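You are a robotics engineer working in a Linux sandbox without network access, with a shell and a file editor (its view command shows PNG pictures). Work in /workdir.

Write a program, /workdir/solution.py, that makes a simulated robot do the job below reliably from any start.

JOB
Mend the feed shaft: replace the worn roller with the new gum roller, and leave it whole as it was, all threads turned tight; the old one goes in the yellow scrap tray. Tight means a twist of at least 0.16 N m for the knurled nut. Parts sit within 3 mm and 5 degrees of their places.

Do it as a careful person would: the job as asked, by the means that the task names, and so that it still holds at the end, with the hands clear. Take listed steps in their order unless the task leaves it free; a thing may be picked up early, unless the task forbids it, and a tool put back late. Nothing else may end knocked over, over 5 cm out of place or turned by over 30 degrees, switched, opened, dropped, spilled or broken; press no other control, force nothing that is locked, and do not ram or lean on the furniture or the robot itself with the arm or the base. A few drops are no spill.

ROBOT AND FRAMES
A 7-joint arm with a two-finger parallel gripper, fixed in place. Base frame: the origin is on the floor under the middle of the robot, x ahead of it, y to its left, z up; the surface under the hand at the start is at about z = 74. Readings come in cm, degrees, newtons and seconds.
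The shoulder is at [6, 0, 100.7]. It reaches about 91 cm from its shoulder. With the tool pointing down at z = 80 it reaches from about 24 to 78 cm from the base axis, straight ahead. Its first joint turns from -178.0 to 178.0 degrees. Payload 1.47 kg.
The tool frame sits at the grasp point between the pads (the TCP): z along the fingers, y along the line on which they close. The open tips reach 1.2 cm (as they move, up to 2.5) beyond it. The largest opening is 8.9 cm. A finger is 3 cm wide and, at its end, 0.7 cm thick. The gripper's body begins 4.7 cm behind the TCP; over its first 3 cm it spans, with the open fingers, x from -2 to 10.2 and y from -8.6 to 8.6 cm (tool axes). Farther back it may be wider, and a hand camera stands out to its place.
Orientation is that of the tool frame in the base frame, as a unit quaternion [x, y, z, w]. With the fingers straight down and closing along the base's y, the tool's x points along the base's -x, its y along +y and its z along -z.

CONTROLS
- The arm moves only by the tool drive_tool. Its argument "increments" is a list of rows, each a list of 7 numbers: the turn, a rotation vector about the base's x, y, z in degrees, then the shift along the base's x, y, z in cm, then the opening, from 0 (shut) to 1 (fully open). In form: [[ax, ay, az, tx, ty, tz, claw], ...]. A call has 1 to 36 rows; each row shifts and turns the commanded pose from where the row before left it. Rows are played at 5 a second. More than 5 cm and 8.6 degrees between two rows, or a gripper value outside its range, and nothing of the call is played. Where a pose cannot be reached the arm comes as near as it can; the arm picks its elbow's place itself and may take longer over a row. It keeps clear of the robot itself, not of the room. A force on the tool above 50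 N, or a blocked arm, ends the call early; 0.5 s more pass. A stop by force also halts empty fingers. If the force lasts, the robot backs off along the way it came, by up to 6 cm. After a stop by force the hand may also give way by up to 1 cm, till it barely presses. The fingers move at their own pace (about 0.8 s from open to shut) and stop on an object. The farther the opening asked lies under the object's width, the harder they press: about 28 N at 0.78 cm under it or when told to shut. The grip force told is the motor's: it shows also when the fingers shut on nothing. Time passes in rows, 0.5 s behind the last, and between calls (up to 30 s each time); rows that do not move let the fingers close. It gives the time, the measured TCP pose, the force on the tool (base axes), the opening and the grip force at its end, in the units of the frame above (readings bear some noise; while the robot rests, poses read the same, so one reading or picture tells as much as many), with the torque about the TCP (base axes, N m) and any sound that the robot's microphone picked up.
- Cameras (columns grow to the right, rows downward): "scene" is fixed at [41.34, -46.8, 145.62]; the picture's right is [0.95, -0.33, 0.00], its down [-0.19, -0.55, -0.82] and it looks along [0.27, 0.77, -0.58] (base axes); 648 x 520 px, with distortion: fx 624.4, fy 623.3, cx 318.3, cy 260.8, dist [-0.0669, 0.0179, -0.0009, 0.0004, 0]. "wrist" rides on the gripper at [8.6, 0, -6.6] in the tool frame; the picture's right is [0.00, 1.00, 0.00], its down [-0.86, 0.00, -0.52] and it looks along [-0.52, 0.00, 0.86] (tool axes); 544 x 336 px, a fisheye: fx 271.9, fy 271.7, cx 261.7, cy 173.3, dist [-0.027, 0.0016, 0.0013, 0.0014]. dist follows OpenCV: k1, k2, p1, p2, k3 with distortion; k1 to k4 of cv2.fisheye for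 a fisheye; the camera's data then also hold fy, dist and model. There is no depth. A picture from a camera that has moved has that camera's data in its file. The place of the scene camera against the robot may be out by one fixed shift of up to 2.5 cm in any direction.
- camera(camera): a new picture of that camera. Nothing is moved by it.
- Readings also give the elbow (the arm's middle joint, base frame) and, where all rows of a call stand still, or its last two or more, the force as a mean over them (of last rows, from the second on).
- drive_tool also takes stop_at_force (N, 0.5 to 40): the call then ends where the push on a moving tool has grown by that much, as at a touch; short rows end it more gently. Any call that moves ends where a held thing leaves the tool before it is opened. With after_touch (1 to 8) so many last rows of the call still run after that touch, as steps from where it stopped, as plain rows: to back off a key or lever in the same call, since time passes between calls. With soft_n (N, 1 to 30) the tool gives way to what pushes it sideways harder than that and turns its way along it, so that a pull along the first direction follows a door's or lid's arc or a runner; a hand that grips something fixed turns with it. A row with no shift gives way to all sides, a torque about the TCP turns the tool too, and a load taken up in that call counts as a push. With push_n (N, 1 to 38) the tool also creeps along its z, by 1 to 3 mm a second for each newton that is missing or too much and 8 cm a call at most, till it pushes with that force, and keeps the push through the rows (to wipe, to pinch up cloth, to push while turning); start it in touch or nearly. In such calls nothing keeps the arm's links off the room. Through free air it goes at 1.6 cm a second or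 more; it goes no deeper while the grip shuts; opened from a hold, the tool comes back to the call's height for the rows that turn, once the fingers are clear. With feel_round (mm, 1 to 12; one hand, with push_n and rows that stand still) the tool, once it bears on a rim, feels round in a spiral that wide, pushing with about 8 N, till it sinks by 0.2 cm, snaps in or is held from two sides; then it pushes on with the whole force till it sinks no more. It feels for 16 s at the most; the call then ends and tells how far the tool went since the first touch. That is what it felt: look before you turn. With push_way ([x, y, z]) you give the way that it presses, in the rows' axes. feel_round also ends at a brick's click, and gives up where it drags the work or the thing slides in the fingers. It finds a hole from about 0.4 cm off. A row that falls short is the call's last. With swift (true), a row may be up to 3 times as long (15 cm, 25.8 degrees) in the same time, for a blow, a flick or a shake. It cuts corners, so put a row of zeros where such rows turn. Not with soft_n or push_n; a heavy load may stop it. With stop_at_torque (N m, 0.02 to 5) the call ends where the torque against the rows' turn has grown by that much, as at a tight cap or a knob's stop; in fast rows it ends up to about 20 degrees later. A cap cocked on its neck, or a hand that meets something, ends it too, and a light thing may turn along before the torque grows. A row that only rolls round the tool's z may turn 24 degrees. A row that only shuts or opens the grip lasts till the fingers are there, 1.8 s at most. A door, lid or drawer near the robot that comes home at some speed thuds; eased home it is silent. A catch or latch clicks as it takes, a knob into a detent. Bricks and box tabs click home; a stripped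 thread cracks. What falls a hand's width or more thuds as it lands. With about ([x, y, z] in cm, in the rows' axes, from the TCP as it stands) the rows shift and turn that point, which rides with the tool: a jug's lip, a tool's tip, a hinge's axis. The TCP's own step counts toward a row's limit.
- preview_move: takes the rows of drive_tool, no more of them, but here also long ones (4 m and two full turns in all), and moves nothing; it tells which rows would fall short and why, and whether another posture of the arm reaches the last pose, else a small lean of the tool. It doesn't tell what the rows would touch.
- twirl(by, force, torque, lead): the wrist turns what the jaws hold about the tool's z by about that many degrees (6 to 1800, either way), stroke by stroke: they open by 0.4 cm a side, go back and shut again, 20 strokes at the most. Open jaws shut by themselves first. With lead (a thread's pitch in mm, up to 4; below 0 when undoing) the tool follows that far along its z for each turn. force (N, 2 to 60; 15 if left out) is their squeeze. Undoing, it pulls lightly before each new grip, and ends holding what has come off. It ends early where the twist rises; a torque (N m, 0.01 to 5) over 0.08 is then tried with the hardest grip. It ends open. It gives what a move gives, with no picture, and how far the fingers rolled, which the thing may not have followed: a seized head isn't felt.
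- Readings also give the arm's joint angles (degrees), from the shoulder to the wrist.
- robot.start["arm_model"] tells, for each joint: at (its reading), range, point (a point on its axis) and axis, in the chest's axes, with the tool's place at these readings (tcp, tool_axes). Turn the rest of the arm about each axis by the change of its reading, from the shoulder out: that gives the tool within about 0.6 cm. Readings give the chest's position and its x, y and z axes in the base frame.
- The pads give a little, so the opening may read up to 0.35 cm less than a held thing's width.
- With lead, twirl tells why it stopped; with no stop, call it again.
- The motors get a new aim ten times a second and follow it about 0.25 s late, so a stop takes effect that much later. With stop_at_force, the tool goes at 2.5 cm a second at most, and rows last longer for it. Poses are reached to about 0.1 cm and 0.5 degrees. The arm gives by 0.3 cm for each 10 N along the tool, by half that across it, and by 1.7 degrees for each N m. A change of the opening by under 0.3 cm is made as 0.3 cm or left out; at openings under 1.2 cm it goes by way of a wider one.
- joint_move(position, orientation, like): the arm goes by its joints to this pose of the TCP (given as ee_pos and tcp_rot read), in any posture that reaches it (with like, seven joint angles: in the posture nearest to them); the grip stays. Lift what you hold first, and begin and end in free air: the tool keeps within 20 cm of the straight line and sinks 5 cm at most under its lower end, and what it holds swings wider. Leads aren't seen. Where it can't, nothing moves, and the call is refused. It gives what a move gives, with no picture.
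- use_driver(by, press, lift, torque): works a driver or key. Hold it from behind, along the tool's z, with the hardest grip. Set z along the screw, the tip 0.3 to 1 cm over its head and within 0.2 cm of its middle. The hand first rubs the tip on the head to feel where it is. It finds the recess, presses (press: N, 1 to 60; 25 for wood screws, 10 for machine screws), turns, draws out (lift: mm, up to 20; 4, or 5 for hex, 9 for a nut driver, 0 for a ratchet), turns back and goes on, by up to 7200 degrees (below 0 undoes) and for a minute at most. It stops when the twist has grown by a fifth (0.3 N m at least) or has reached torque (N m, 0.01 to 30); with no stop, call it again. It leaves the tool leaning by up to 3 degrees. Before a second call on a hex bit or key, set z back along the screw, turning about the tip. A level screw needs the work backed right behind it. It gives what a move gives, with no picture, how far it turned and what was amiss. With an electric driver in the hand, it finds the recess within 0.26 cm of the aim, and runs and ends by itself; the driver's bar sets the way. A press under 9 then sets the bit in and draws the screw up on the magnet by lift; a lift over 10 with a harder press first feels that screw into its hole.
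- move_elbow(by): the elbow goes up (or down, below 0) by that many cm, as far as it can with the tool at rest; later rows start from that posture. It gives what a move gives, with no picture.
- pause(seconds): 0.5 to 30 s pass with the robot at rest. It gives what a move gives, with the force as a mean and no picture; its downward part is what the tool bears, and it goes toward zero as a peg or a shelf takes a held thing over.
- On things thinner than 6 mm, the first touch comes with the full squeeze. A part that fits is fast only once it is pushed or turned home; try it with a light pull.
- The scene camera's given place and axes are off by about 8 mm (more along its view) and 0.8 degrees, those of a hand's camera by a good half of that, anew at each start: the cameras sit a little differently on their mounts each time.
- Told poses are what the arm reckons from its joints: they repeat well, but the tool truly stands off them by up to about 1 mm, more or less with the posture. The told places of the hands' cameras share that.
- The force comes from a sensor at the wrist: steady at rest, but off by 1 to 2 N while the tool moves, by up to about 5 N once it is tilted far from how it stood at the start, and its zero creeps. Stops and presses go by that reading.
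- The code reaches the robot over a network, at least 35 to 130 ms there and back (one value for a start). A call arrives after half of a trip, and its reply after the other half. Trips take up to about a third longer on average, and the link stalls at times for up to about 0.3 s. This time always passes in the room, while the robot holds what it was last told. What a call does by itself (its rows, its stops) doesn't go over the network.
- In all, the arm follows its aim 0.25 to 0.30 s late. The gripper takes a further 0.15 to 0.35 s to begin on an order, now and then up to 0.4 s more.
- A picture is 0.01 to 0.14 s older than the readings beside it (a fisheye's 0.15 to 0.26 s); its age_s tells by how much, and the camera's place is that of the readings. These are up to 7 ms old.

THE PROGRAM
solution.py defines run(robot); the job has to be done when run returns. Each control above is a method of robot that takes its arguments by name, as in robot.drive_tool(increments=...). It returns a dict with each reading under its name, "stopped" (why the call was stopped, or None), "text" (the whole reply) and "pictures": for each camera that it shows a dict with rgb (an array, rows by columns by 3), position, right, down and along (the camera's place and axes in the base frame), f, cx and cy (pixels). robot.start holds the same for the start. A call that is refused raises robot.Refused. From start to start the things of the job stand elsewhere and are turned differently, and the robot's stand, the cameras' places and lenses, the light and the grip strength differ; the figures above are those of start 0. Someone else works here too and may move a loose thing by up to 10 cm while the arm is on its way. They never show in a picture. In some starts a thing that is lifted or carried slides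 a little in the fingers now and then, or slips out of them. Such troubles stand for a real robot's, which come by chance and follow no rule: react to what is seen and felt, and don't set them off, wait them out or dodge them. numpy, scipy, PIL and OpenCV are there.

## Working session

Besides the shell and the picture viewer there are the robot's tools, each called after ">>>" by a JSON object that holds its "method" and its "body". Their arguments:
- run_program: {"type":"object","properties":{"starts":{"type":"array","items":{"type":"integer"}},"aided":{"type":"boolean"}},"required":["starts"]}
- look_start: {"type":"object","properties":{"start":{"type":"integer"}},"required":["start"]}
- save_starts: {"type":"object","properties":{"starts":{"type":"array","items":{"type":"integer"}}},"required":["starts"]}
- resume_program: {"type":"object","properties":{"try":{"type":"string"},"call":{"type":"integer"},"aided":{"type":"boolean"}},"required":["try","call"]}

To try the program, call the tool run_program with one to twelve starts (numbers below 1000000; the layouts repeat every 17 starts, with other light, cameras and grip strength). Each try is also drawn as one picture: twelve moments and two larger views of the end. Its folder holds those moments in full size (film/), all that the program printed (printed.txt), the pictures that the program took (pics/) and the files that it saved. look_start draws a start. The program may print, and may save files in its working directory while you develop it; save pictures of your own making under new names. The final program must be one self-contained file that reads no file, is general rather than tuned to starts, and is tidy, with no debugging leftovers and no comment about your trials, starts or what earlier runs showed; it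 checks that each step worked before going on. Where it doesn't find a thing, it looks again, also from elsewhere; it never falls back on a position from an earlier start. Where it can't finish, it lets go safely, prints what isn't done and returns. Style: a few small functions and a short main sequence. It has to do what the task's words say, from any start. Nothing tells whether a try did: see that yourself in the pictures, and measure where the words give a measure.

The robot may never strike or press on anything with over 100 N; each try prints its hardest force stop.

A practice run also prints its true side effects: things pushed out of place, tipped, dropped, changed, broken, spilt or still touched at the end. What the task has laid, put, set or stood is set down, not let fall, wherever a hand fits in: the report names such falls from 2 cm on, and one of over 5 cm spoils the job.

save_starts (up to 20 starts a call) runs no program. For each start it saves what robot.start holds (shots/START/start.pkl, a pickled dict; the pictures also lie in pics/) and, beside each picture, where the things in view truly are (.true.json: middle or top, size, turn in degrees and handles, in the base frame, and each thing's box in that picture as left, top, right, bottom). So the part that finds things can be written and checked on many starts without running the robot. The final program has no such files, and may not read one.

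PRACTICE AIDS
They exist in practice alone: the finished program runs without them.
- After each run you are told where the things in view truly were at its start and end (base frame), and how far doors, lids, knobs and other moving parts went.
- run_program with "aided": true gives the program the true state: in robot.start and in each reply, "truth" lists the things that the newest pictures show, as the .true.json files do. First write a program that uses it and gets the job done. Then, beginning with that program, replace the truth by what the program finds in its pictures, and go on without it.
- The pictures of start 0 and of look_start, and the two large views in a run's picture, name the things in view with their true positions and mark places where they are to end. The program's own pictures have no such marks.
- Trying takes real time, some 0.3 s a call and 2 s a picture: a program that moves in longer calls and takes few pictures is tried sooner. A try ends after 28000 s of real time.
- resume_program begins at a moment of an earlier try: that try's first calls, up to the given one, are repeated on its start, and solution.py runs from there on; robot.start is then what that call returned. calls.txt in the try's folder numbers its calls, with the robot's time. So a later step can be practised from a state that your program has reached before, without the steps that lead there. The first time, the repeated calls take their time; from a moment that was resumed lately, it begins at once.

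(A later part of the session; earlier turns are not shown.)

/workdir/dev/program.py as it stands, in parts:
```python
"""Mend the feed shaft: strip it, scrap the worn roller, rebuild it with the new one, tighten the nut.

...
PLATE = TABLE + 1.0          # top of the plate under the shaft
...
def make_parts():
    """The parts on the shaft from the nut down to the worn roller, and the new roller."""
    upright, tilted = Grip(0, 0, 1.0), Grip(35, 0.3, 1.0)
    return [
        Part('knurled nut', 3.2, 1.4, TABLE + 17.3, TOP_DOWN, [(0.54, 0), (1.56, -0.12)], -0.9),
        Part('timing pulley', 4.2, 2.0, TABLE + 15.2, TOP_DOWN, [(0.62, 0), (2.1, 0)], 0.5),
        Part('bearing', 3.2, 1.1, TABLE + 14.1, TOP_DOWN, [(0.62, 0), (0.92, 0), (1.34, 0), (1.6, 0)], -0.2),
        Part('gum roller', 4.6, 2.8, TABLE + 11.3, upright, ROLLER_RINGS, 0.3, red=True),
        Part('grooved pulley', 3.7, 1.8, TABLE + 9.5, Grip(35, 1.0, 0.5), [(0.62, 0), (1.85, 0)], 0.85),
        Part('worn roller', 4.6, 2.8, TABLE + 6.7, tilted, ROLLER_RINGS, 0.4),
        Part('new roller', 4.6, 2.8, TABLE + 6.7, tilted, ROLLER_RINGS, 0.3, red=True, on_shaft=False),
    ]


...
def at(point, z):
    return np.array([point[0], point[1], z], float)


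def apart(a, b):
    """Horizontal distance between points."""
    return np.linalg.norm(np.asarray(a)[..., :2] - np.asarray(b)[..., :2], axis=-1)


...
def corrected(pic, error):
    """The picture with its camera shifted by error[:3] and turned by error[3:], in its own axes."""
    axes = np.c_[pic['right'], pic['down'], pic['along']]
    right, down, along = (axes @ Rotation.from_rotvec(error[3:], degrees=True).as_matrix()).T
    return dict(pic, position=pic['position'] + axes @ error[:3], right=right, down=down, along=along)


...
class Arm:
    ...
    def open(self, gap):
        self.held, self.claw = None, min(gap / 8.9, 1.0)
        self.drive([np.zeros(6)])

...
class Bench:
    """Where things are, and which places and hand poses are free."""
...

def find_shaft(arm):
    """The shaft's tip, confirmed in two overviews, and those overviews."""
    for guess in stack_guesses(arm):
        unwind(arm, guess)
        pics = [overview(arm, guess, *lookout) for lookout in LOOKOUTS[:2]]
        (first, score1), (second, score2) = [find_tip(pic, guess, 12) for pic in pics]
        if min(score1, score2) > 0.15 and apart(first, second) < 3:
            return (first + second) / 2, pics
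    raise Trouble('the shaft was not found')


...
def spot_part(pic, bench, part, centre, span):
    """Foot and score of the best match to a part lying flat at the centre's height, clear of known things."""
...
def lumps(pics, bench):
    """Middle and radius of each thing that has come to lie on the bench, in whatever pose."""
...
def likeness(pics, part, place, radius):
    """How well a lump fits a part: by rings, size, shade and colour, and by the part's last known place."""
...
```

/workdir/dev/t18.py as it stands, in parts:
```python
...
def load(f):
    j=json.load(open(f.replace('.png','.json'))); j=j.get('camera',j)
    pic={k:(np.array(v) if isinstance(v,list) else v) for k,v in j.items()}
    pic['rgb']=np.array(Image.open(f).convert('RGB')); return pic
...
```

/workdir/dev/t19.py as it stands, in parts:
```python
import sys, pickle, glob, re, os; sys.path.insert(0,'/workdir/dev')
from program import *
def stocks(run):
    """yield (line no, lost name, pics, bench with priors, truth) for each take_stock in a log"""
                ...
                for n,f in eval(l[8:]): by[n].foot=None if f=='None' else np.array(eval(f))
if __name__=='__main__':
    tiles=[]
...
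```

View /workdir/pics/m1.png

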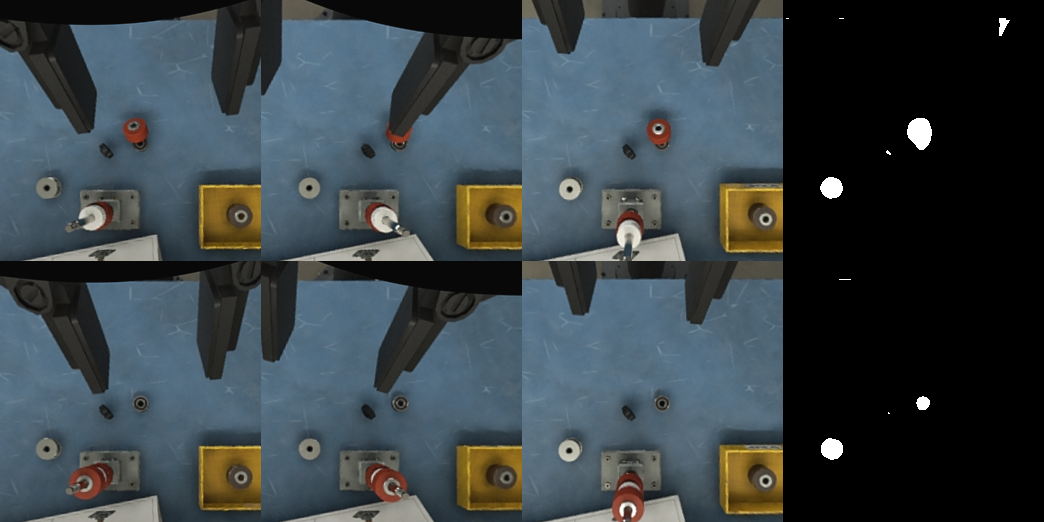

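```bash
cd /workdir && cat > dev/t20.py <<'E'
# cache all logged stock-takings that have truth
import sys, glob, pickle, copy; sys.path.insert(0,'/workdir/dev')
from t19 import *
out=[]
for f in sorted(glob.glob('/workdir/runs/01[789]_*/log.pkl')+glob.glob('/workdir/runs/025_*/log.pkl')):
    run=f.split('/')[-2]; L=pickle.load(open(f,'rb'))
    if not L['bench']: continue
    err=L['pics'][-1]['err']; first=[dict(p['pic'],rgb=cv2.imdecode(p['pic']['rgb'],1)) for p in L['pics'] if 'find_shaft' in ' '.join(p['ctx'])][-2:]
    first=[corrected(p,err) for p in first]
    t0=[t for p in L['pics'][:8] for t in (p['truth'] or []) if t['name']=='gum roller' and t['centre'][2]<77]
    seen=set()
    try:
        for i,lost,pics,b,truth in stocks(run):
            truth=[t for t in truth if t['centre'][2]<79.5 and t['centre'][2]>70 and apart(t['centre'],b.shaft)>1 and not any(k in t['name'] for k in('tray','leaf'))]
            key=(lost.name,tuple(sorted(tuple(np.round(t['centre'])) for t in truth)))
            if key in seen or not truth: continue
            seen.add(key)
            out.append(dict(run=run,line=i,lost=lost.name,pics=pics,first=first,new=t0[0]['centre'],shaft=b.shaft,parts=[(p.name,p.foot,p.on_shaft) for p in b.parts],truth=[(t['name'],t['centre'],t['tilt']) for t in truth]))
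    except Exception as e: print(run,repr(e))
pickle.dump(out,open('/workdir/dev/stocks.pkl','wb')); print(len(out))
E
python3 dev/t20.py
cat > dev/t21.py <<'E'
import sys, pickle; sys.path.insert(0,'/workdir/dev')
import program as P
from program import *
from multiprocessing import Pool
S=pickle.load(open('/workdir/dev/stocks.pkl','rb'))
def setup(s):
    parts=make_parts()
    for p,(n,f,o) in zip(parts,s['parts']): p.foot,p.on_shaft=f,o
    b=Bench(parts,s['shaft'],s['first']); b.bare[apart(b.places,s['new'])<3.8]=1
    return b,[p for p in parts if p.name==s['lost']][0]
def mine(p,s): return [t for t in s['truth'] if p.name.replace('new','gum') in t[0]]
def one(k):
    s=S[k]; b,lost=setup(s); found=list(P.lumps(s['pics'],b)); res=[]
    for p in b.parts:
        if p.on_shaft: continue
        for t in mine(p,s)[:1] if len(mine(p,s))==1 else []:
            near=[l for l in found if apart(l[0],t[1])<2]
            where='plate' if apart(t[1],b.shaft)<7.5 else 'tray' if p.name=='worn roller' and apart(t[1],b.shaft)>20 else 'bench'
            pose='flat' if min(t[2],180-t[2])<5 else 'odd'
            res.append(('true',p is lost,where,pose,p.name[:5],max([round(float(P.likeness(s['pics'],p,*l)),2) for l in near],default=None)))
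    for l in found:
        if all(apart(l[0],t[1])>3 for t in s['truth']): res.append(('false',s['run'][4:],np.round(l[0][:2]).tolist(),round(float(P.likeness(s['pics'],lost,*l)),2)))
    foot,score=max([spot_part(pic,b,lost,at(b.shaft,PLATE),7) for pic in s['pics']],key=lambda m:m[1])
    res.append(('plate',any(apart(foot,t[1])<1.5 for t in mine(lost,s)),round(score,2)))
    return res
if __name__=='__main__':
    import collections
    R=[r for rs in Pool().map(one,range(len(S))) for r in rs]
    d=collections.defaultdict(list)
    for r in R:
        if r[0]=='true': d[r[1:4]].append(r[4:])
    for k,v in sorted(d.items()):
        f=sorted(x[1] for x in v if x[1] is not None)
        print(k,len(v),'missing',dict(collections.Counter(x[0] for x in v if x[1] is None)),'low',f[:9])
    F=[r for r in R if r[0]=='false']; print('false',len(F),sorted([r[3] for r in F])[::-1][:20],sorted({(r[1],*r[2]) for r in F})[:14])
    for ok in (True,False): print('plate',ok,sorted([r[2] for r in R if r[0]=='plate' and r[1]==ok])[::1 if ok else -1][:22])
E
nproc; time python3 dev/t21.py
```

```text
57
2
(False, 'bench', 'flat') 117 missing {'beari': 1} low [-0.12, 0.25, 0.26, 0.26, 0.27, 0.27, 0.28, 0.29, 0.29]
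(False, 'bench', 'odd') 2 missing {'knurl': 2} low []
(False, 'tray', 'flat') 25 missing {} low [0.37, 0.4, 0.4, 0.42, 0.43, 0.43, 0.43, 0.44, 0.44]
(True, 'bench', 'flat') 29 missing {} low [0.1, 0.18, 0.19, 0.19, 0.2, 0.24, 0.25, 0.3, 0.3]
(True, 'bench', 'odd') 8 missing {} low [-0.09, -0.07, -0.04, -0.04, -0.02, 0.05, 0.25, 0.31]
(True, 'plate', 'flat') 7 missing {} low [0.04, 0.32, 0.33, 0.33, 0.33, 0.33, 0.4]
(True, 'plate', 'odd') 1 missing {} low [0.17]
(True, 'tray', 'odd') 1 missing {} low [-0.17]
false 65 [-0.09, -0.09, -0.1, -0.11, -0.11, -0.12, -0.14, -0.15, -0.16, -0.16, -0.16, -0.16, -0.16, -0.17, -0.17, -0.18, -0.18, -0.19, -0.2, -0.2] [('start202', 34.0, 13.0), ('start202', 34.0, 17.0), ('start203', 32.0, -14.0), ('start203', 32.0, -12.0), ('start203', 33.0, -10.0), ('start203', 34.0, -8.0), ('start204', 32.0, -14.0), ('start204', 32.0, -12.0), ('start51', 34.0, -19.0), ('start51', 34.0, -17.0), ('start51', 34.0, -16.0), ('start51', 34.0, -15.0), ('start51', 34.0, -14.0), ('start51', 35.0, -15.0)]
plate True [0.32, 0.38, 0.39, 0.41, 0.42, 0.55, 0.58, 0.58]
plate False [0.39, 0.37, 0.34, 0.34, 0.34, 0.33, 0.33, 0.33, 0.33, 0.31, 0.31, 0.29, 0.28, 0.28, 0.28, 0.28, 0.28, 0.28, 0.27, 0.26, 0.26, 0.26]
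real	0m36.946s
user	0m59.207s
sys	0m5.248s
```

```bash
cd /workdir && wc -l dev/program.py && sed -n 1,330p dev/program.py
```

```text
949 dev/program.py
"""Mend the feed shaft: strip it, scrap the worn roller, rebuild it with the new one, tighten the nut.

Lengths are in cm and angles in degrees. A hand pose is given by three things: the place of the
"foot" (the middle of the underside of the part that is held or about to be held), the "swing"
of the hand about the vertical, counted from the outward direction, and the "tilt" of the fingers.
"""
from collections import namedtuple
from dataclasses import dataclass

import cv2
import numpy as np
from scipy.optimize import least_squares, linear_sum_assignment
from scipy.spatial.transform import Rotation

TABLE = 74.0
PLATE = TABLE + 1.0          # top of the plate under the shaft
LOW = TABLE + 4.0            # top of the block on the plate; higher things must never be touched
TIP = TABLE + 18.9           # top of the shaft
THREAD_START = TIP - 0.8     # underside of the nut when it rests on the first thread
TRAVEL = TIP + 1.7           # height at which the foot crosses the bench
SHOULDER = np.array([6.0, 0.0, 100.7])
UP = np.array([0.0, 0.0, 1.0])
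SWINGS = range(25, 340, 10)  # swings that keep the last joint away from its ends
SWING = 45                   # the usual one
PITCH = 0.15
NUT_TORQUE = 0.25

# The part's axis crosses the fingertips at tool x = inset, at `rise` over its underside.
# Parts low on the shaft need tilted fingers, so that the shaft passes behind the palm.
Grip = namedtuple('Grip', 'tilt inset rise')
TOP_DOWN = Grip(0, 0, 0.2)
SPARE_TILTS = (0, 12, -20, 24, 35, -35, -55)
Patch = namedtuple('Patch', 'middle length breadth azimuth outline')
TIP_RINGS = [(0.43, 0), (1.56, -0.2)]
ROLLER_RINGS = [(0.62, 0), (1.2, 0), (2.3, -0.2)]


class Trouble(Exception):
    """A step did not work."""


@dataclass(eq=False)
class Part:
    name: str
    width: float
    height: float
    seat: float             # its underside when it sits on the shaft
    grip: Grip
    rings: list             # circles seen on its top face: (radius, height against the top)
    shade: float            # brightness of its middle against the bench, as a logarithm
    red: bool = False
    foot: np.ndarray = None     # where it was last seen or put; None in the hand or when lost
    on_shaft: bool = True


def make_parts():
    """The parts on the shaft from the nut down to the worn roller, and the new roller."""
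    upright, tilted = Grip(0, 0, 1.0), Grip(35, 0.3, 1.0)
    return [
        Part('knurled nut', 3.2, 1.4, TABLE + 17.3, TOP_DOWN, [(0.54, 0), (1.56, -0.12)], -0.9),
        Part('timing pulley', 4.2, 2.0, TABLE + 15.2, TOP_DOWN, [(0.62, 0), (2.1, 0)], 0.5),
        Part('bearing', 3.2, 1.1, TABLE + 14.1, TOP_DOWN, [(0.62, 0), (0.92, 0), (1.34, 0), (1.6, 0)], -0.2),
        Part('gum roller', 4.6, 2.8, TABLE + 11.3, upright, ROLLER_RINGS, 0.3, red=True),
        Part('grooved pulley', 3.7, 1.8, TABLE + 9.5, Grip(35, 1.0, 0.5), [(0.62, 0), (1.85, 0)], 0.85),
        Part('worn roller', 4.6, 2.8, TABLE + 6.7, tilted, ROLLER_RINGS, 0.4),
        Part('new roller', 4.6, 2.8, TABLE + 6.7, tilted, ROLLER_RINGS, 0.3, red=True, on_shaft=False),
    ]


# ---------------------------------------------------------------- geometry

def at(point, z):
    return np.array([point[0], point[1], z], float)


def apart(a, b):
    """Horizontal distance between points."""
    return np.linalg.norm(np.asarray(a)[..., :2] - np.asarray(b)[..., :2], axis=-1)


def heading(point):
    return np.degrees(np.arctan2(point[1] - SHOULDER[1], point[0] - SHOULDER[0]))


def beside(point, inward, left):
    """The point shifted toward the robot and to its left."""
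    return point + Rotation.from_euler('z', heading(point), degrees=True).apply([-inward, left, 0])


def hand_rotation(azimuth, tilt):
    return Rotation.from_euler('ZY', [azimuth, 180 - tilt], degrees=True)


def spare_grip(tilt):
    """A grip that only has to shift a part about on the bench."""
    return Grip(tilt, tilt / 50, 0.6)


def foot_offset(part, grip):
    """The foot of a gripped part in the tool frame."""
    fingertip = np.sqrt(5.5 ** 2 - (part.width / 2 - 0.9) ** 2) - 3.0
    return [grip.inset, 0, fingertip] + hand_rotation(0, grip.tilt).inv().apply(-grip.rise * UP)


def hand_pose(foot, swing, tilt, offset):
    rotation = hand_rotation(heading(foot) + swing, tilt)
    return foot - rotation.apply(offset), rotation


def reachable(tcp, rotation):
    x, y, z = rotation.inv().apply(tcp - SHOULDER)
    return 25 < np.hypot(np.hypot(x, y) - 7.6, z - 24.7) < 64.2


def grid(centre, half, step):
    ticks = np.arange(-round(half / step), round(half / step) + 1) * step
    x, y = np.meshgrid(ticks, ticks, indexing='ij')
    return np.dstack([x, y, 0 * x]) + centre


def best_place(places, scores):
    return places.reshape(-1, 3)[scores.argmax()], float(scores.max())


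# ---------------------------------------------------------------- pictures

def project(pic, points):
    """Pixel columns and rows of points given in the base frame."""
    axes = np.c_[pic['right'], pic['down'], pic['along']]
    x, y, z = np.moveaxis((points - pic['position']) @ axes, -1, 0)
    k = pic['dist']
    if pic['model'] == 'fisheye':
        r = np.hypot(x, y) + 1e-9
        angle = np.arctan2(r, z)
        u, v = np.array([x, y]) / r * angle * np.polyval([*k[3::-1], 1], angle ** 2)
    else:
        x, y = np.clip(np.array([x, y]) / np.maximum(z, 1e-3), -1, 1)
        u, v = np.array([x, y]) * np.polyval([k[4], k[1], k[0], 1], x * x + y * y)
    return np.array([pic['f'] * u + pic['cx'], pic['fy'] * v + pic['cy']])


def corrected(pic, error):
    """The picture with its camera shifted by error[:3] and turned by error[3:], in its own axes."""
    axes = np.c_[pic['right'], pic['down'], pic['along']]
    right, down, along = (axes @ Rotation.from_rotvec(error[3:], degrees=True).as_matrix()).T
    return dict(pic, position=pic['position'] + axes @ error[:3], right=right, down=down, along=along)


def in_view(pic, points):
    pixels = project(pic, points).T
    return bool(np.all((pixels > 3) & (pixels + 4 < pic['rgb'].shape[1::-1])))


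def colours(pic, points):
    """The colours seen at a 2-D array of points; near black outside the picture."""
    rgb = cv2.remap(np.float32(pic['rgb']), *np.float32(project(pic, points)), cv2.INTER_CUBIC)
    return np.maximum(rgb, 0) + 8


def is_red(rgb, ratio=1.6):
    return rgb[..., 0] > ratio * rgb[..., 1:].max(axis=-1)


def is_yellow(rgb):
    r, g, b = np.moveaxis(rgb, -1, 0)
    return (g > 1.75 * b) & (r > 0.85 * g) & (r < 1.6 * g)


def blueness(rgb):
    return np.log(rgb[..., 2] / rgb[..., 0])


def ring_scores(pic, rings, centre, span, step):
    """For a level grid of places: how well the picture's edges follow the rings laid round each."""
    places, total = grid(centre, span, step), 0
    for radius, height in rings:
        offsets = grid([0, 0, 0], radius + 0.3, step) @ [1, 1j, 0]
        band = np.exp(-0.5 * ((abs(offsets) - radius) / max(step, 0.06)) ** 2)
        radial = band / band.sum() * np.exp(2j * np.angle(offsets))
        margin = len(radial) // 2
        view = colours(pic, grid(centre + height * UP, (len(places) // 2 + margin) * step, step))
        view = cv2.GaussianBlur(np.sqrt(view), (0, 0), max(0.05 / step, 0.7))
        gx, gy = np.gradient(view, step, axis=(0, 1))
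        edges = ((gx + 1j * gy) ** 2).sum(axis=2)
        near = np.ones((2 * round(0.12 / step) + 1,) * 2)
        edges /= cv2.dilate(np.float32(abs(edges)), near) + 30
        for half in (np.real, np.imag):
            score = cv2.filter2D(np.float32(half(edges)), -1, np.float32(half(radial)))
            total = total + score[margin:-margin, margin:-margin] / len(rings)
    return places, total


def refine(pic, rings, centre):
    """The exact middle of rings whose place is roughly known."""
    return best_place(*ring_scores(pic, rings, centre, 0.2, 0.025))[0]


def find_tip(pic, centre, span):
    """Place and score of the shaft's tip: a light dot in the even, dark face of the nut."""
    places = grid(at(centre, TIP), span + 1.5, 0.05)
    light = np.log(colours(pic, places).mean(axis=2))
    radius = apart(grid([0, 0, 0], 1.3, 0.05), [0, 0])
    dot, face = np.exp(-0.5 * (radius / 0.25) ** 2), abs(radius - 0.95) < 0.3

    def mean(image, weights):
        return cv2.filter2D(image, -1, np.float32(weights / weights.sum()))

    level = mean(light, face)
    spread = np.sqrt(np.maximum(mean(light ** 2, face) - level ** 2, 0))
    scores = np.minimum(mean(light, dot) - level, 0.5) - 1.5 * spread
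    return best_place(places, np.where(apart(places, centre) < span, scores, -1))


def find_level(pic, part, axis, low, high):
    """Height and score of the part's underside, for a part known to lie on a vertical axis."""
    levels = np.arange(low, high, 0.1)
    scores = [ring_scores(pic, part.rings, at(axis, z + part.height), 0.05, 0.05)[1].max() for z in levels]
    return levels[np.argmax(scores)], max(scores)


def shows_nut(pic, tip):
    """Whether the nut's dark face is round the shaft's tip. By its rings alone, a bare tip looks much the same."""
    square = grid(tip, 1.4, 0.1)
    face = colours(pic, square)[abs(apart(square, tip) - 1.05) < 0.25]
    return np.median(face) < 0.9 * np.median(pic['rgb'])


def find_stack(pic):
    """Place and score of the best match to the full shaft: dark nut, red roller, brown roller."""
    places = grid([55, 0, TABLE], 70, 0.5)
    toward = (pic['position'] - places) * [1, 1, 0]
    toward /= np.linalg.norm(toward, axis=2, keepdims=True) + 1e-9

    def side(radius, height, across):
        return np.array([colours(pic, places + np.sqrt(max(radius ** 2 - s * s, 0)) * toward
                                 + s * np.cross(toward, UP) + height * UP) for s in across])

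    red = np.mean([is_red(side(2.3, h, (-1.6, 0, 1.6))) for h in (12.2, 13.2)], axis=(0, 1))
    narrow = np.mean(~is_red(side(0, 12.7, (-3.2, 3.2))), axis=0)
    dark = np.mean(side(1.6, 18, (-0.8, 0, 0.8)).max(axis=-1) < 0.6 * np.median(pic['rgb']), axis=0)
    worn = side(2.3, 7.8, (-0.8, 0.8))
    brown = np.mean(~is_red(worn) & (blueness(worn) < 0), axis=0)
    return best_place(places, cv2.blur(red * narrow * (1 + dark) * (1 + brown) / 4, (3, 3)))


def largest_patch(mask, places):
    """The rectangle round the largest patch of a mask over a grid of places, or None."""
    mask = cv2.morphologyEx(np.uint8(mask), cv2.MORPH_OPEN, np.ones((3, 3)))
    outlines = cv2.findContours(mask, cv2.RETR_EXTERNAL, cv2.CHAIN_APPROX_SIMPLE)[0]
    if not outlines:
        return None
    columns, rows = max(outlines, key=cv2.contourArea)[:, 0].T
    outline = places[rows, columns]
    middle, sides, angle = cv2.minAreaRect(np.float32(outline[:, :2]).copy())
    return Patch(at(middle, TABLE), max(sides), min(sides), angle + 90 * (sides[1] > sides[0]), outline)


def find_tray(pic, centre):
    """The yellow tray, or None if it is not wholly in view."""
    places = grid(at(centre, TABLE + 1.7), 50, 0.25)
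    tray = largest_patch(is_yellow(colours(pic, places)), places)
    if tray and 13.5 < tray.length < 20 and 9.5 < tray.breadth < 16 and in_view(pic, tray.outline):
        return tray
    return None


def over_tray(pic, spot):
    """Whether a place lies well inside the tray, at the height of its floor and of its rim."""
    square = grid(spot, 3, 0.2)
    views = [is_yellow(colours(pic, square + height * UP)) for height in (0, 2.5)]
    return all(view[apart(square, spot) < 3].mean() > 0.9 for view in views)


def bare_places(pics, places):
    """Which places of a grid show the colour of the bench or of the tray in any of the pictures."""
    views = [np.float32(cv2.medianBlur(np.uint8(np.minimum(colours(pic, places), 255)), 3)) for pic in pics]
    blue = np.max([blueness(view) for view in views], axis=0)
    bare = (blue > np.percentile(blue, 80) - 0.25) | np.any([is_yellow(view) for view in views], axis=0)
    return cv2.medianBlur(np.uint8(bare), 5)


# ---------------------------------------------------------------- the arm

class Arm:
    """Moves the foot point, keeps the latest readings and watches the part in the fingers."""

    def __init__(self, robot):
        self.robot = robot
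        self.state = robot.start
        self.offset = np.zeros(3)
        self.claw = 1.0
        self.held = None
        self.camera_error = np.zeros(6)

    @property
    def tcp(self):
        return np.array(self.state['ee_pos'], float)

    @property
    def rotation(self):
        return Rotation.from_quat(self.state['tcp_rot'])

    @property
    def foot(self):
        return self.tcp + self.rotation.apply(self.offset)

    @property
    def swing(self):
        return self.angles()[0] - heading(self.foot)

    @property
    def gap(self):
        return self.state['gripper_width']

    @property
    def gripping(self):
        return self.claw == 0 and self.gap > 1.8

    def angles(self):
        """Azimuth and tilt of the hand; the last joint tells which full turn the azimuth is in."""
        x_axis, y_axis, z_axis = self.rotation.as_matrix().T
        rough = heading(self.tcp) + 180 - self.state['joint angles'][6]
        azimuth = np.degrees(np.arctan2(-y_axis[0], y_axis[1]))
        return rough + (azimuth - rough + 180) % 360 - 180, np.degrees(np.arctan2(-x_axis[2], -z_axis[2]))

    def look(self):
        return corrected(self.robot.camera(camera='wrist')['pictures']['wrist'], self.camera_error)

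    def drive(self, rows, **options):
        """Play rows of turn and shift. Returns why they were stopped, if they were."""
```

```bash
cd /workdir && sed -n 330,660p dev/program.py
```

```text
        """Play rows of turn and shift. Returns why they were stopped, if they were."""
        for first in range(0, len(rows), 36):
            increments = [[*map(float, row), self.claw] for row in rows[first:first + 36]]
            self.state = self.robot.drive_tool(increments=increments, **options)
            if self.held and abs(self.gap - self.held.width) > 0.5:
                raise Trouble(f'the {self.held.name} is not properly in the fingers')
            if self.state['stopped']:
                return self.state['stopped']
        return ''

    def move(self, foot, swing, tilt, within=0.4):
        """Go straight to a pose and correct until it is reached. Below the shaft's tip, stop at any touch."""
        tcp, _ = hand_pose(foot, swing, tilt, self.offset)
        guard = {'stop_at_force': 8} if foot[2] < TIP else {}
        for _ in range(4):
            start, end = np.array(self.angles()), np.array([heading(foot) + swing, tilt])
            count = 1 + int(max(np.linalg.norm(tcp - self.tcp) / 4.5, np.linalg.norm(end - start) / 6.5))
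            turns = [self.rotation] + [hand_rotation(*a) for a in np.linspace(start, end, count + 1)[1:]]
            rows = [[*(b * a.inv()).as_rotvec(degrees=True), *(tcp - self.tcp) / count]
                    for a, b in zip(turns, turns[1:])]
            if self.drive(rows + [np.zeros(6)], **guard):
                raise Trouble('a move was stopped')
            miss = np.linalg.norm(self.foot - foot)
            if apart(self.foot, foot) < within and miss < min(2 * within, 0.4):
                return
            if miss > 1:
                self.state = self.robot.move_elbow(by=30)
        if miss > 0.5:
            raise Trouble('the arm cannot reach a pose')

    def shift_to(self, z, step=4.5, **options):
        """Take the foot straight up or down. Returns why it was stopped, if it was."""
        rise = z - self.foot[2]
        count = 1 + int(abs(rise) / step)
        return self.drive([[0, 0, 0, 0, 0, rise / count]] * count, **options)

    def travel(self, foot, swing, tilt, offset=None):
        """Go to a pose up, over and down, so as to clear the shaft. Wide swings are made near the robot."""
        if self.foot[2] < TRAVEL - 0.3 and self.shift_to(TRAVEL):
            raise Trouble('the hand is caught')
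        if offset is not None:
            self.offset = offset
        if abs(swing - self.swing) > 60:
            near = beside(at(self.foot, TRAVEL + 2), apart(self.foot, SHOULDER) - 54, 0)
            self.move(near, self.swing, 0)
            self.move(near, swing, 0)
        if foot[2] < TRAVEL:
            self.move(at(foot, TRAVEL), swing, tilt)
        self.move(foot, swing, tilt)

    def open(self, gap):
        self.held, self.claw = None, min(gap / 8.9, 1.0)
        self.drive([np.zeros(6)])

    def finds(self, part):
        """Shut the fingers and tell whether they stand as wide as the part."""
        self.claw = 0.0
        self.drive([np.zeros(6)] * 2)
        return abs(self.gap - part.width) < 0.3

    def close(self, part):
        """Grip the part where it stands and note how it sits in the hand."""
        if not self.finds(part):
            raise Trouble(f'the fingers missed the {part.name}')
        self.offset = self.rotation.inv().apply(part.foot - self.tcp) * [1, 0, 1]
        self.held, part.foot = part, None

    def twirl(self, nut, way, torque, until):
        """Run the nut down (1) or up (-1) its thread until the named stop. Returns how far it went."""
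        start, run_length = self.foot[2], 0
        for _ in range(8):
            self.state = self.robot.twirl(by=way * 1800, force=25, torque=torque, lead=way * PITCH * 10)
            self.held, self.claw = None, min(self.gap / 8.9, 1.0)
            if self.gap < nut.width - 0.3:
                raise Trouble('the nut is not between the fingers')
            run_length += abs(self.state['fingers rolled']) / 360 * PITCH
            if until in (self.state['stopped'] or ''):
                return run_length
            self.shift_to(np.clip(start - way * run_length, nut.seat, THREAD_START + 0.3))
        raise Trouble('the nut does not follow its thread')


# ---------------------------------------------------------------- the bench

class Bench:
    """Where things are, and which places and hand poses are free."""

    def __init__(self, parts, shaft, pics):
        self.parts, self.shaft = parts, shaft
        self.tray = None
        self.places = grid(at(shaft, TABLE), 50, 0.5)
        self.bare = bare_places(pics, self.places)
        self.top = cv2.morphologyEx(self.bare, cv2.MORPH_CLOSE, cv2.getStructuringElement(cv2.MORPH_ELLIPSE, (29, 29)))
        self.blocked = []   # parking places that turned out to be taken
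        self.tried = []     # (place, tilt, swing) of the approaches made since the last good grip

    def lookup(self, chart, places):
        """The values of one of the bench's charts at the places of another grid."""
        rows, columns, _ = np.moveaxis(np.float32(places - self.places[0, 0]) / 0.5, -1, 0)
        return cv2.remap(chart, columns.copy(), rows.copy(), cv2.INTER_NEAREST) > 0

    def loose(self, without):
        return [p for p in self.parts if p is not without and p.foot is not None and not p.on_shaft]

    def columns(self, without):
        """Obstacles as upright columns (x, y, top, radius). Unknown things count as steep mounds."""
        places, depth = self.places[::3, ::3], cv2.distanceTransform(1 - self.bare, cv2.DIST_L2, 3)[::3, ::3] * 0.5
        tops = np.where(apart(places, self.shaft) < 9, PLATE, TABLE + 2.5 * depth)
        mounds = np.dstack([places[..., :2], tops, 0 * depth + 0.7])[(depth > 0) & (depth < 12)]
        rim = [[x, y, 3.4] for x in range(-7, 8) for y in range(-5, 6) if abs(x) == 7 or abs(y) == 5]
        walls = self.tray.middle + Rotation.from_euler('z', self.tray.azimuth, degrees=True).apply(rim)
        stand = [[*at(self.shaft, top), radius] for top, radius in ((LOW, 3.2), (TABLE + 6.7, 1.7), (TIP, 0.8))]
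        parts = [[*(p.foot + p.height * UP), p.width / 2]
                 for p in self.parts if p is not without and p.foot is not None]
        return np.vstack([mounds, *stand, *parts, *[[*wall, 0.6] for wall in walls],
                          *[[*at(place, TABLE + 3), 2.5] for place in self.blocked]])

    @staticmethod
    def hand_balls(part, grip, foot, swing):
        """The hand about a part as balls (x, y, z, radius): tips, knuckles, body, wrist and camera."""
        jaw = part.width / 2 + 0.8
        finger = [(jaw, 1, 1.4), (jaw + 1.3, -2, 1.8), (jaw + 2.3, -6, 2.4)]
        body = [[0, 0, -9.5, 5.6], [0, 0, -16, 5.2], [0, 0, -24, 7], [8.6, 0, -7.6, 2.2], [5.5, 0, -10, 1.5]]
        balls = np.array([[0, side * y, z, r] for side in (-1, 1) for y, z, r in finger] + body)
        tcp, rotation = hand_pose(foot, swing, grip.tilt, foot_offset(part, grip))
        return np.c_[tcp + rotation.apply(balls[:, :3]), balls[:, 3]]

    def clearance(self, part, grip, foot, swing, columns):
        """Least gap between the hand and the obstacles; -inf for a pose out of reach or against a tall thing."""
        poses = [hand_pose(at(foot, z), swing, grip.tilt, foot_offset(part, grip)) for z in (TABLE, TRAVEL)]
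        if not all(reachable(*pose) for pose in poses):
            return -np.inf
        balls = self.hand_balls(part, grip, foot, swing)[:, None]
        above = np.maximum(balls[..., 2] - columns[:, 2], 0)
        gaps = np.hypot(apart(balls, columns), above) - balls[..., 3] - columns[:, 3]
        return gaps.min() if gaps[:, columns[:, 2] > LOW].min() > 0.2 else -np.inf

    def best_grip(self, part, grips, merit):
        """The grip and swing for a loose part with the highest merit(room, grip, swing); fresh ones first."""
        columns = self.columns(without=part)
        options = [(self.clearance(part, grip, part.foot, swing, columns), grip, swing)
                   for grip in grips for swing in SWINGS]
        room, grip, swing = max(options, key=lambda option: merit(*option) - 1.5 * self.tries(part, *option[1:]))
        if room == -np.inf:
            raise Trouble(f'the hand cannot get at the {part.name}')
        return grip, swing

    def tries(self, part, grip, swing):
        return sum(apart(place, part.foot) < 2 and tilt == grip.tilt and abs(old_swing - swing) < 25
                   for place, tilt, old_swing in self.tried)

    def choose_grip(self, part):
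        """For a part that lies flat: its own grip if it is off the plate and there is room, else the roomiest."""
        grips = [*map(spare_grip, SPARE_TILTS)] + [part.grip] * bool(apart(part.foot, self.shaft) > 9)
        return self.best_grip(part, grips, lambda room, grip, swing: min(room, 1.5) + (grip is part.grip and room > 0.3)
                              - abs(grip.tilt) / 200 - abs(swing - SWING) / 1000)

    def choose_grip_across(self, part, azimuth):
        """For a part on edge: a grip that closes along the given azimuth."""
        return self.best_grip(part, [*map(spare_grip, SPARE_TILTS)], lambda room, grip, swing: 2 * min(room, 0.5)
                              - abs(grip.tilt) / 200 - abs((heading(part.foot) + swing - azimuth) % 180 - 90) / 10)

    def free_spot(self, part, holds):
        """The nearest bare place for a part with room for each (grip, swing), and for fetching the new roller."""
        columns, new = self.columns(without=part), self.parts[-1]
        taken = columns
        if new in self.loose(without=part):
            grip, swing = self.choose_grip(new)
            balls = self.hand_balls(new, grip, new.foot, swing)
            taken = np.vstack([columns, balls[balls[:, 2] - balls[:, 3] < TABLE + 5]])
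        spots = grid(at(self.shaft, TABLE), 36, 1.5).reshape(-1, 3)
        for spot in sorted(spots, key=lambda s: apart(s, beside(self.shaft, 8, -4))):
            if (np.min(apart(taken, spot) - taken[:, 3]) > 6.2
                    and all(self.clearance(part, grip, spot, swing, columns) > 1.5 for grip, swing in holds)):
                return spot
        raise Trouble('there is no free place on the bench')


# ---------------------------------------------------------------- finding things

LOOKOUTS = [(10, 11), (10, -11), (10, -32), (10, 32), (22, 0)]


def overview(arm, centre, inward, left):
    """A picture from high above, looking straight down."""
    arm.travel(at(beside(centre, inward, left), TABLE + 34), 180, -30)
    return arm.look()


def stack_guesses(arm):
    """Likely places of the shaft: from the start pictures first, then from a look round."""
    guesses = [find_stack(pic) for pic in arm.robot.start['pictures'].values()]
    yield from (place for place, score in sorted(guesses, key=lambda g: -g[1]) if score > 0.4)
    for bearing in np.radians([0, -40, 40]):
        centre = SHOULDER + 52 * np.array([np.cos(bearing), np.sin(bearing), 0])
        place, score = find_stack(overview(arm, centre, 10, 0))
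        if score > 0.3:
            yield place


def unwind(arm, place):
    """Take the plain posture: elbow up and the last joint mid-range."""
    tcp, rotation = hand_pose(at(beside(place, 10, 11), TABLE + 34), 180, -30, np.zeros(3))
    try:
        arm.state = arm.robot.joint_move(position=tcp.tolist(), orientation=rotation.as_quat().tolist(),
                                         like=[float(heading(tcp)), 0, 0, 90, 0, 70, 0])
    except arm.robot.Refused:
        arm.state = arm.robot.move_elbow(by=30)


def find_shaft(arm):
    """The shaft's tip, confirmed in two overviews, and those overviews."""
    for guess in stack_guesses(arm):
        unwind(arm, guess)
        pics = [overview(arm, guess, *lookout) for lookout in LOOKOUTS[:2]]
        (first, score1), (second, score2) = [find_tip(pic, guess, 12) for pic in pics]
        if min(score1, score2) > 0.15 and apart(first, second) < 3:
            return (first + second) / 2, pics
    raise Trouble('the shaft was not found')


def calibrate(arm, tip):
    """Find the tip's exact place and the wrist camera's mounting error from views all round the tip."""
    pics = []
    for swing, inward, height in ((180, 7, 6), (225, 0, 4), (135, 6, 9), (90, 0, 4), (SWING, 5, 10), (SWING, 0, 4)):
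        arm.move(beside(tip, inward, 0) + height * UP, swing, 0)
        pics.append(arm.look())

    def misfit(x, pixels):
        misses = [project(corrected(pic, x[2:]), at(x, TIP)) - seen for pic, seen in zip(pics, pixels)]
        return np.r_[np.ravel(misses) / 0.7, x[2:] / [0.4, 0.4, 1.0, 0.4, 0.4, 0.4]]

    pixels = [project(pic, find_tip(pic, tip, 3)[0]) for pic in pics]
    x = least_squares(misfit, np.r_[tip[:2], np.zeros(6)], args=(pixels,), loss='soft_l1').x
    views = [corrected(pic, x[2:]) for pic in pics]
    pixels = [project(view, refine(view, TIP_RINGS, at(x, TIP))) for view in views]
    x = least_squares(misfit, x, args=(pixels,), loss='soft_l1').x
    if np.median(abs(misfit(x, pixels)[:-6])) > 3:
        raise Trouble('the views of the shaft do not agree')
    arm.camera_error = x[2:]
    return at(x, TIP)


def spot_part(pic, bench, part, centre, span):
    """Foot and score of the best match to a part lying flat at the centre's height, clear of known things."""
    places, scores = ring_scores(pic, part.rings, centre + part.height * UP, span, 0.1 if span < 15 else 0.15)
    scores *= bench.lookup(bench.top, places) if centre[2] < PLATE else apart(places, bench.shaft) < 7
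    for place in [bench.shaft, *[other.foot for other in bench.loose(without=part)]]:
        scores[apart(places, place) < 3] = 0
    for _ in range(8):
        top, score = best_place(places, scores)
        square = grid(top, part.width / 2, 0.2)
        face = colours(pic, square)[abs(apart(square, top) - 0.38 * part.width) < 0.2]
        if (is_red(face, 1.5).mean() > 0.5) == part.red:
            return at(top, centre[2]), score
        scores[apart(places, top) < 1.5] = 0
    return centre, 0


def covered(pics, bench, places):
    """Which places of a grid were bare at first and are now hidden in all the pictures."""
    was_bare = bench.lookup(cv2.erode(bench.bare, np.ones((3, 3))), places)
    return np.uint8(was_bare & (bare_places(pics, places) == 0) & (abs(apart(places, SHOULDER) - 54) < 26))


def lumps(pics, bench):
    """Middle and radius of each thing that has come to lie on the bench, in whatever pose."""
    places = grid(at(bench.shaft, TABLE + 1), 48, 0.2)
    depth = cv2.distanceTransform(covered(pics, bench, places), cv2.DIST_L2, 5) * 0.2
    while depth.max() > 0.3:
        place, radius = best_place(places, depth)
        depth[apart(places, place) < radius + 1.3] = 0
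        yield at(place, TABLE), radius


def likeness(pics, part, place, radius):
    """How well a lump fits a part: by rings, size, shade and colour, and by the part's last known place."""
    top = place + part.height * UP
    square = grid(top, 4, 0.2)
    out, views = apart(square, top), [colours(pic, square) for pic in pics]
    clearest = np.argsort([np.mean((blueness(view) > 0.2) | is_yellow(view)) for view in views])[-2:]
    view = np.mean([views[i] for i in clearest], axis=0)
    rings = np.mean([ring_scores(pics[i], part.rings, top, 0.8, 0.1)[1].max() for i in clearest])
    shade = np.log(np.percentile(view[out < 1.3].mean(axis=1), 75) / np.median(view[out > 3].mean(axis=1)))
    red = is_red(view[out < 2.3], 1.5).mean() > 0.2
    way = 0 if part.foot is None else min(apart(place, part.foot), 10)
    return (rings - 0.1 * abs(radius + 0.3 - part.width / 2) - 0.2 * abs(shade - part.shade)
            - 0.5 * (red != part.red) - 0.02 * way)


def overviews(arm, bench, taken=()):
    """Pictures from one lookout after another, beginning with those already taken."""
    yield from taken
    for lookout in LOOKOUTS[len(taken):]:
        yield overview(arm, bench.shaft, *lookout)


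def take_stock(arm, bench, lost):
    """Look the bench over and note afresh where each loose part is. The lost one may also be on the plate."""
    pics = list(overviews(arm, bench))
    parts, found = [part for part in bench.parts if not part.on_shaft], list(lumps(pics, bench))
    fits = np.reshape([likeness(pics, part, *lump) for part in parts for lump in found], (len(parts), -1))
    pairs = zip(*linear_sum_assignment(fits, maximize=True))
    placed = {parts[row]: found[column][0] for row, column in pairs if fits[row, column] > -0.4}
    for part, foot in placed.items():
        part.foot = foot
    if lost not in placed:
        matches = [spot_part(pic, bench, lost, at(bench.shaft, PLATE), 7) for pic in pics]
        foot, score = max(matches, key=lambda match: match[1])
        if score < 0.2:
            raise Trouble(f'the {lost.name} was not found')
        lost.foot = foot


def search_roller(pics, bench, roller):
    """Where on the whole bench the new roller stands."""
    best, best_score = None, 0.28
    for count, pic in enumerate(pics, 1):
        foot, score = spot_part(pic, bench, roller, at(bench.shaft, TABLE), 45)
        if score > best_score:
            best, best_score = foot, score
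        if best_score > 0.38 and count > 1:
            break
    if best is None:
        raise Trouble(f'the {roller.name} was not found')
    return best


def search_tray(pics, bench):
    """The tray in the first picture that shows all of it."""
    for pic in pics:
```

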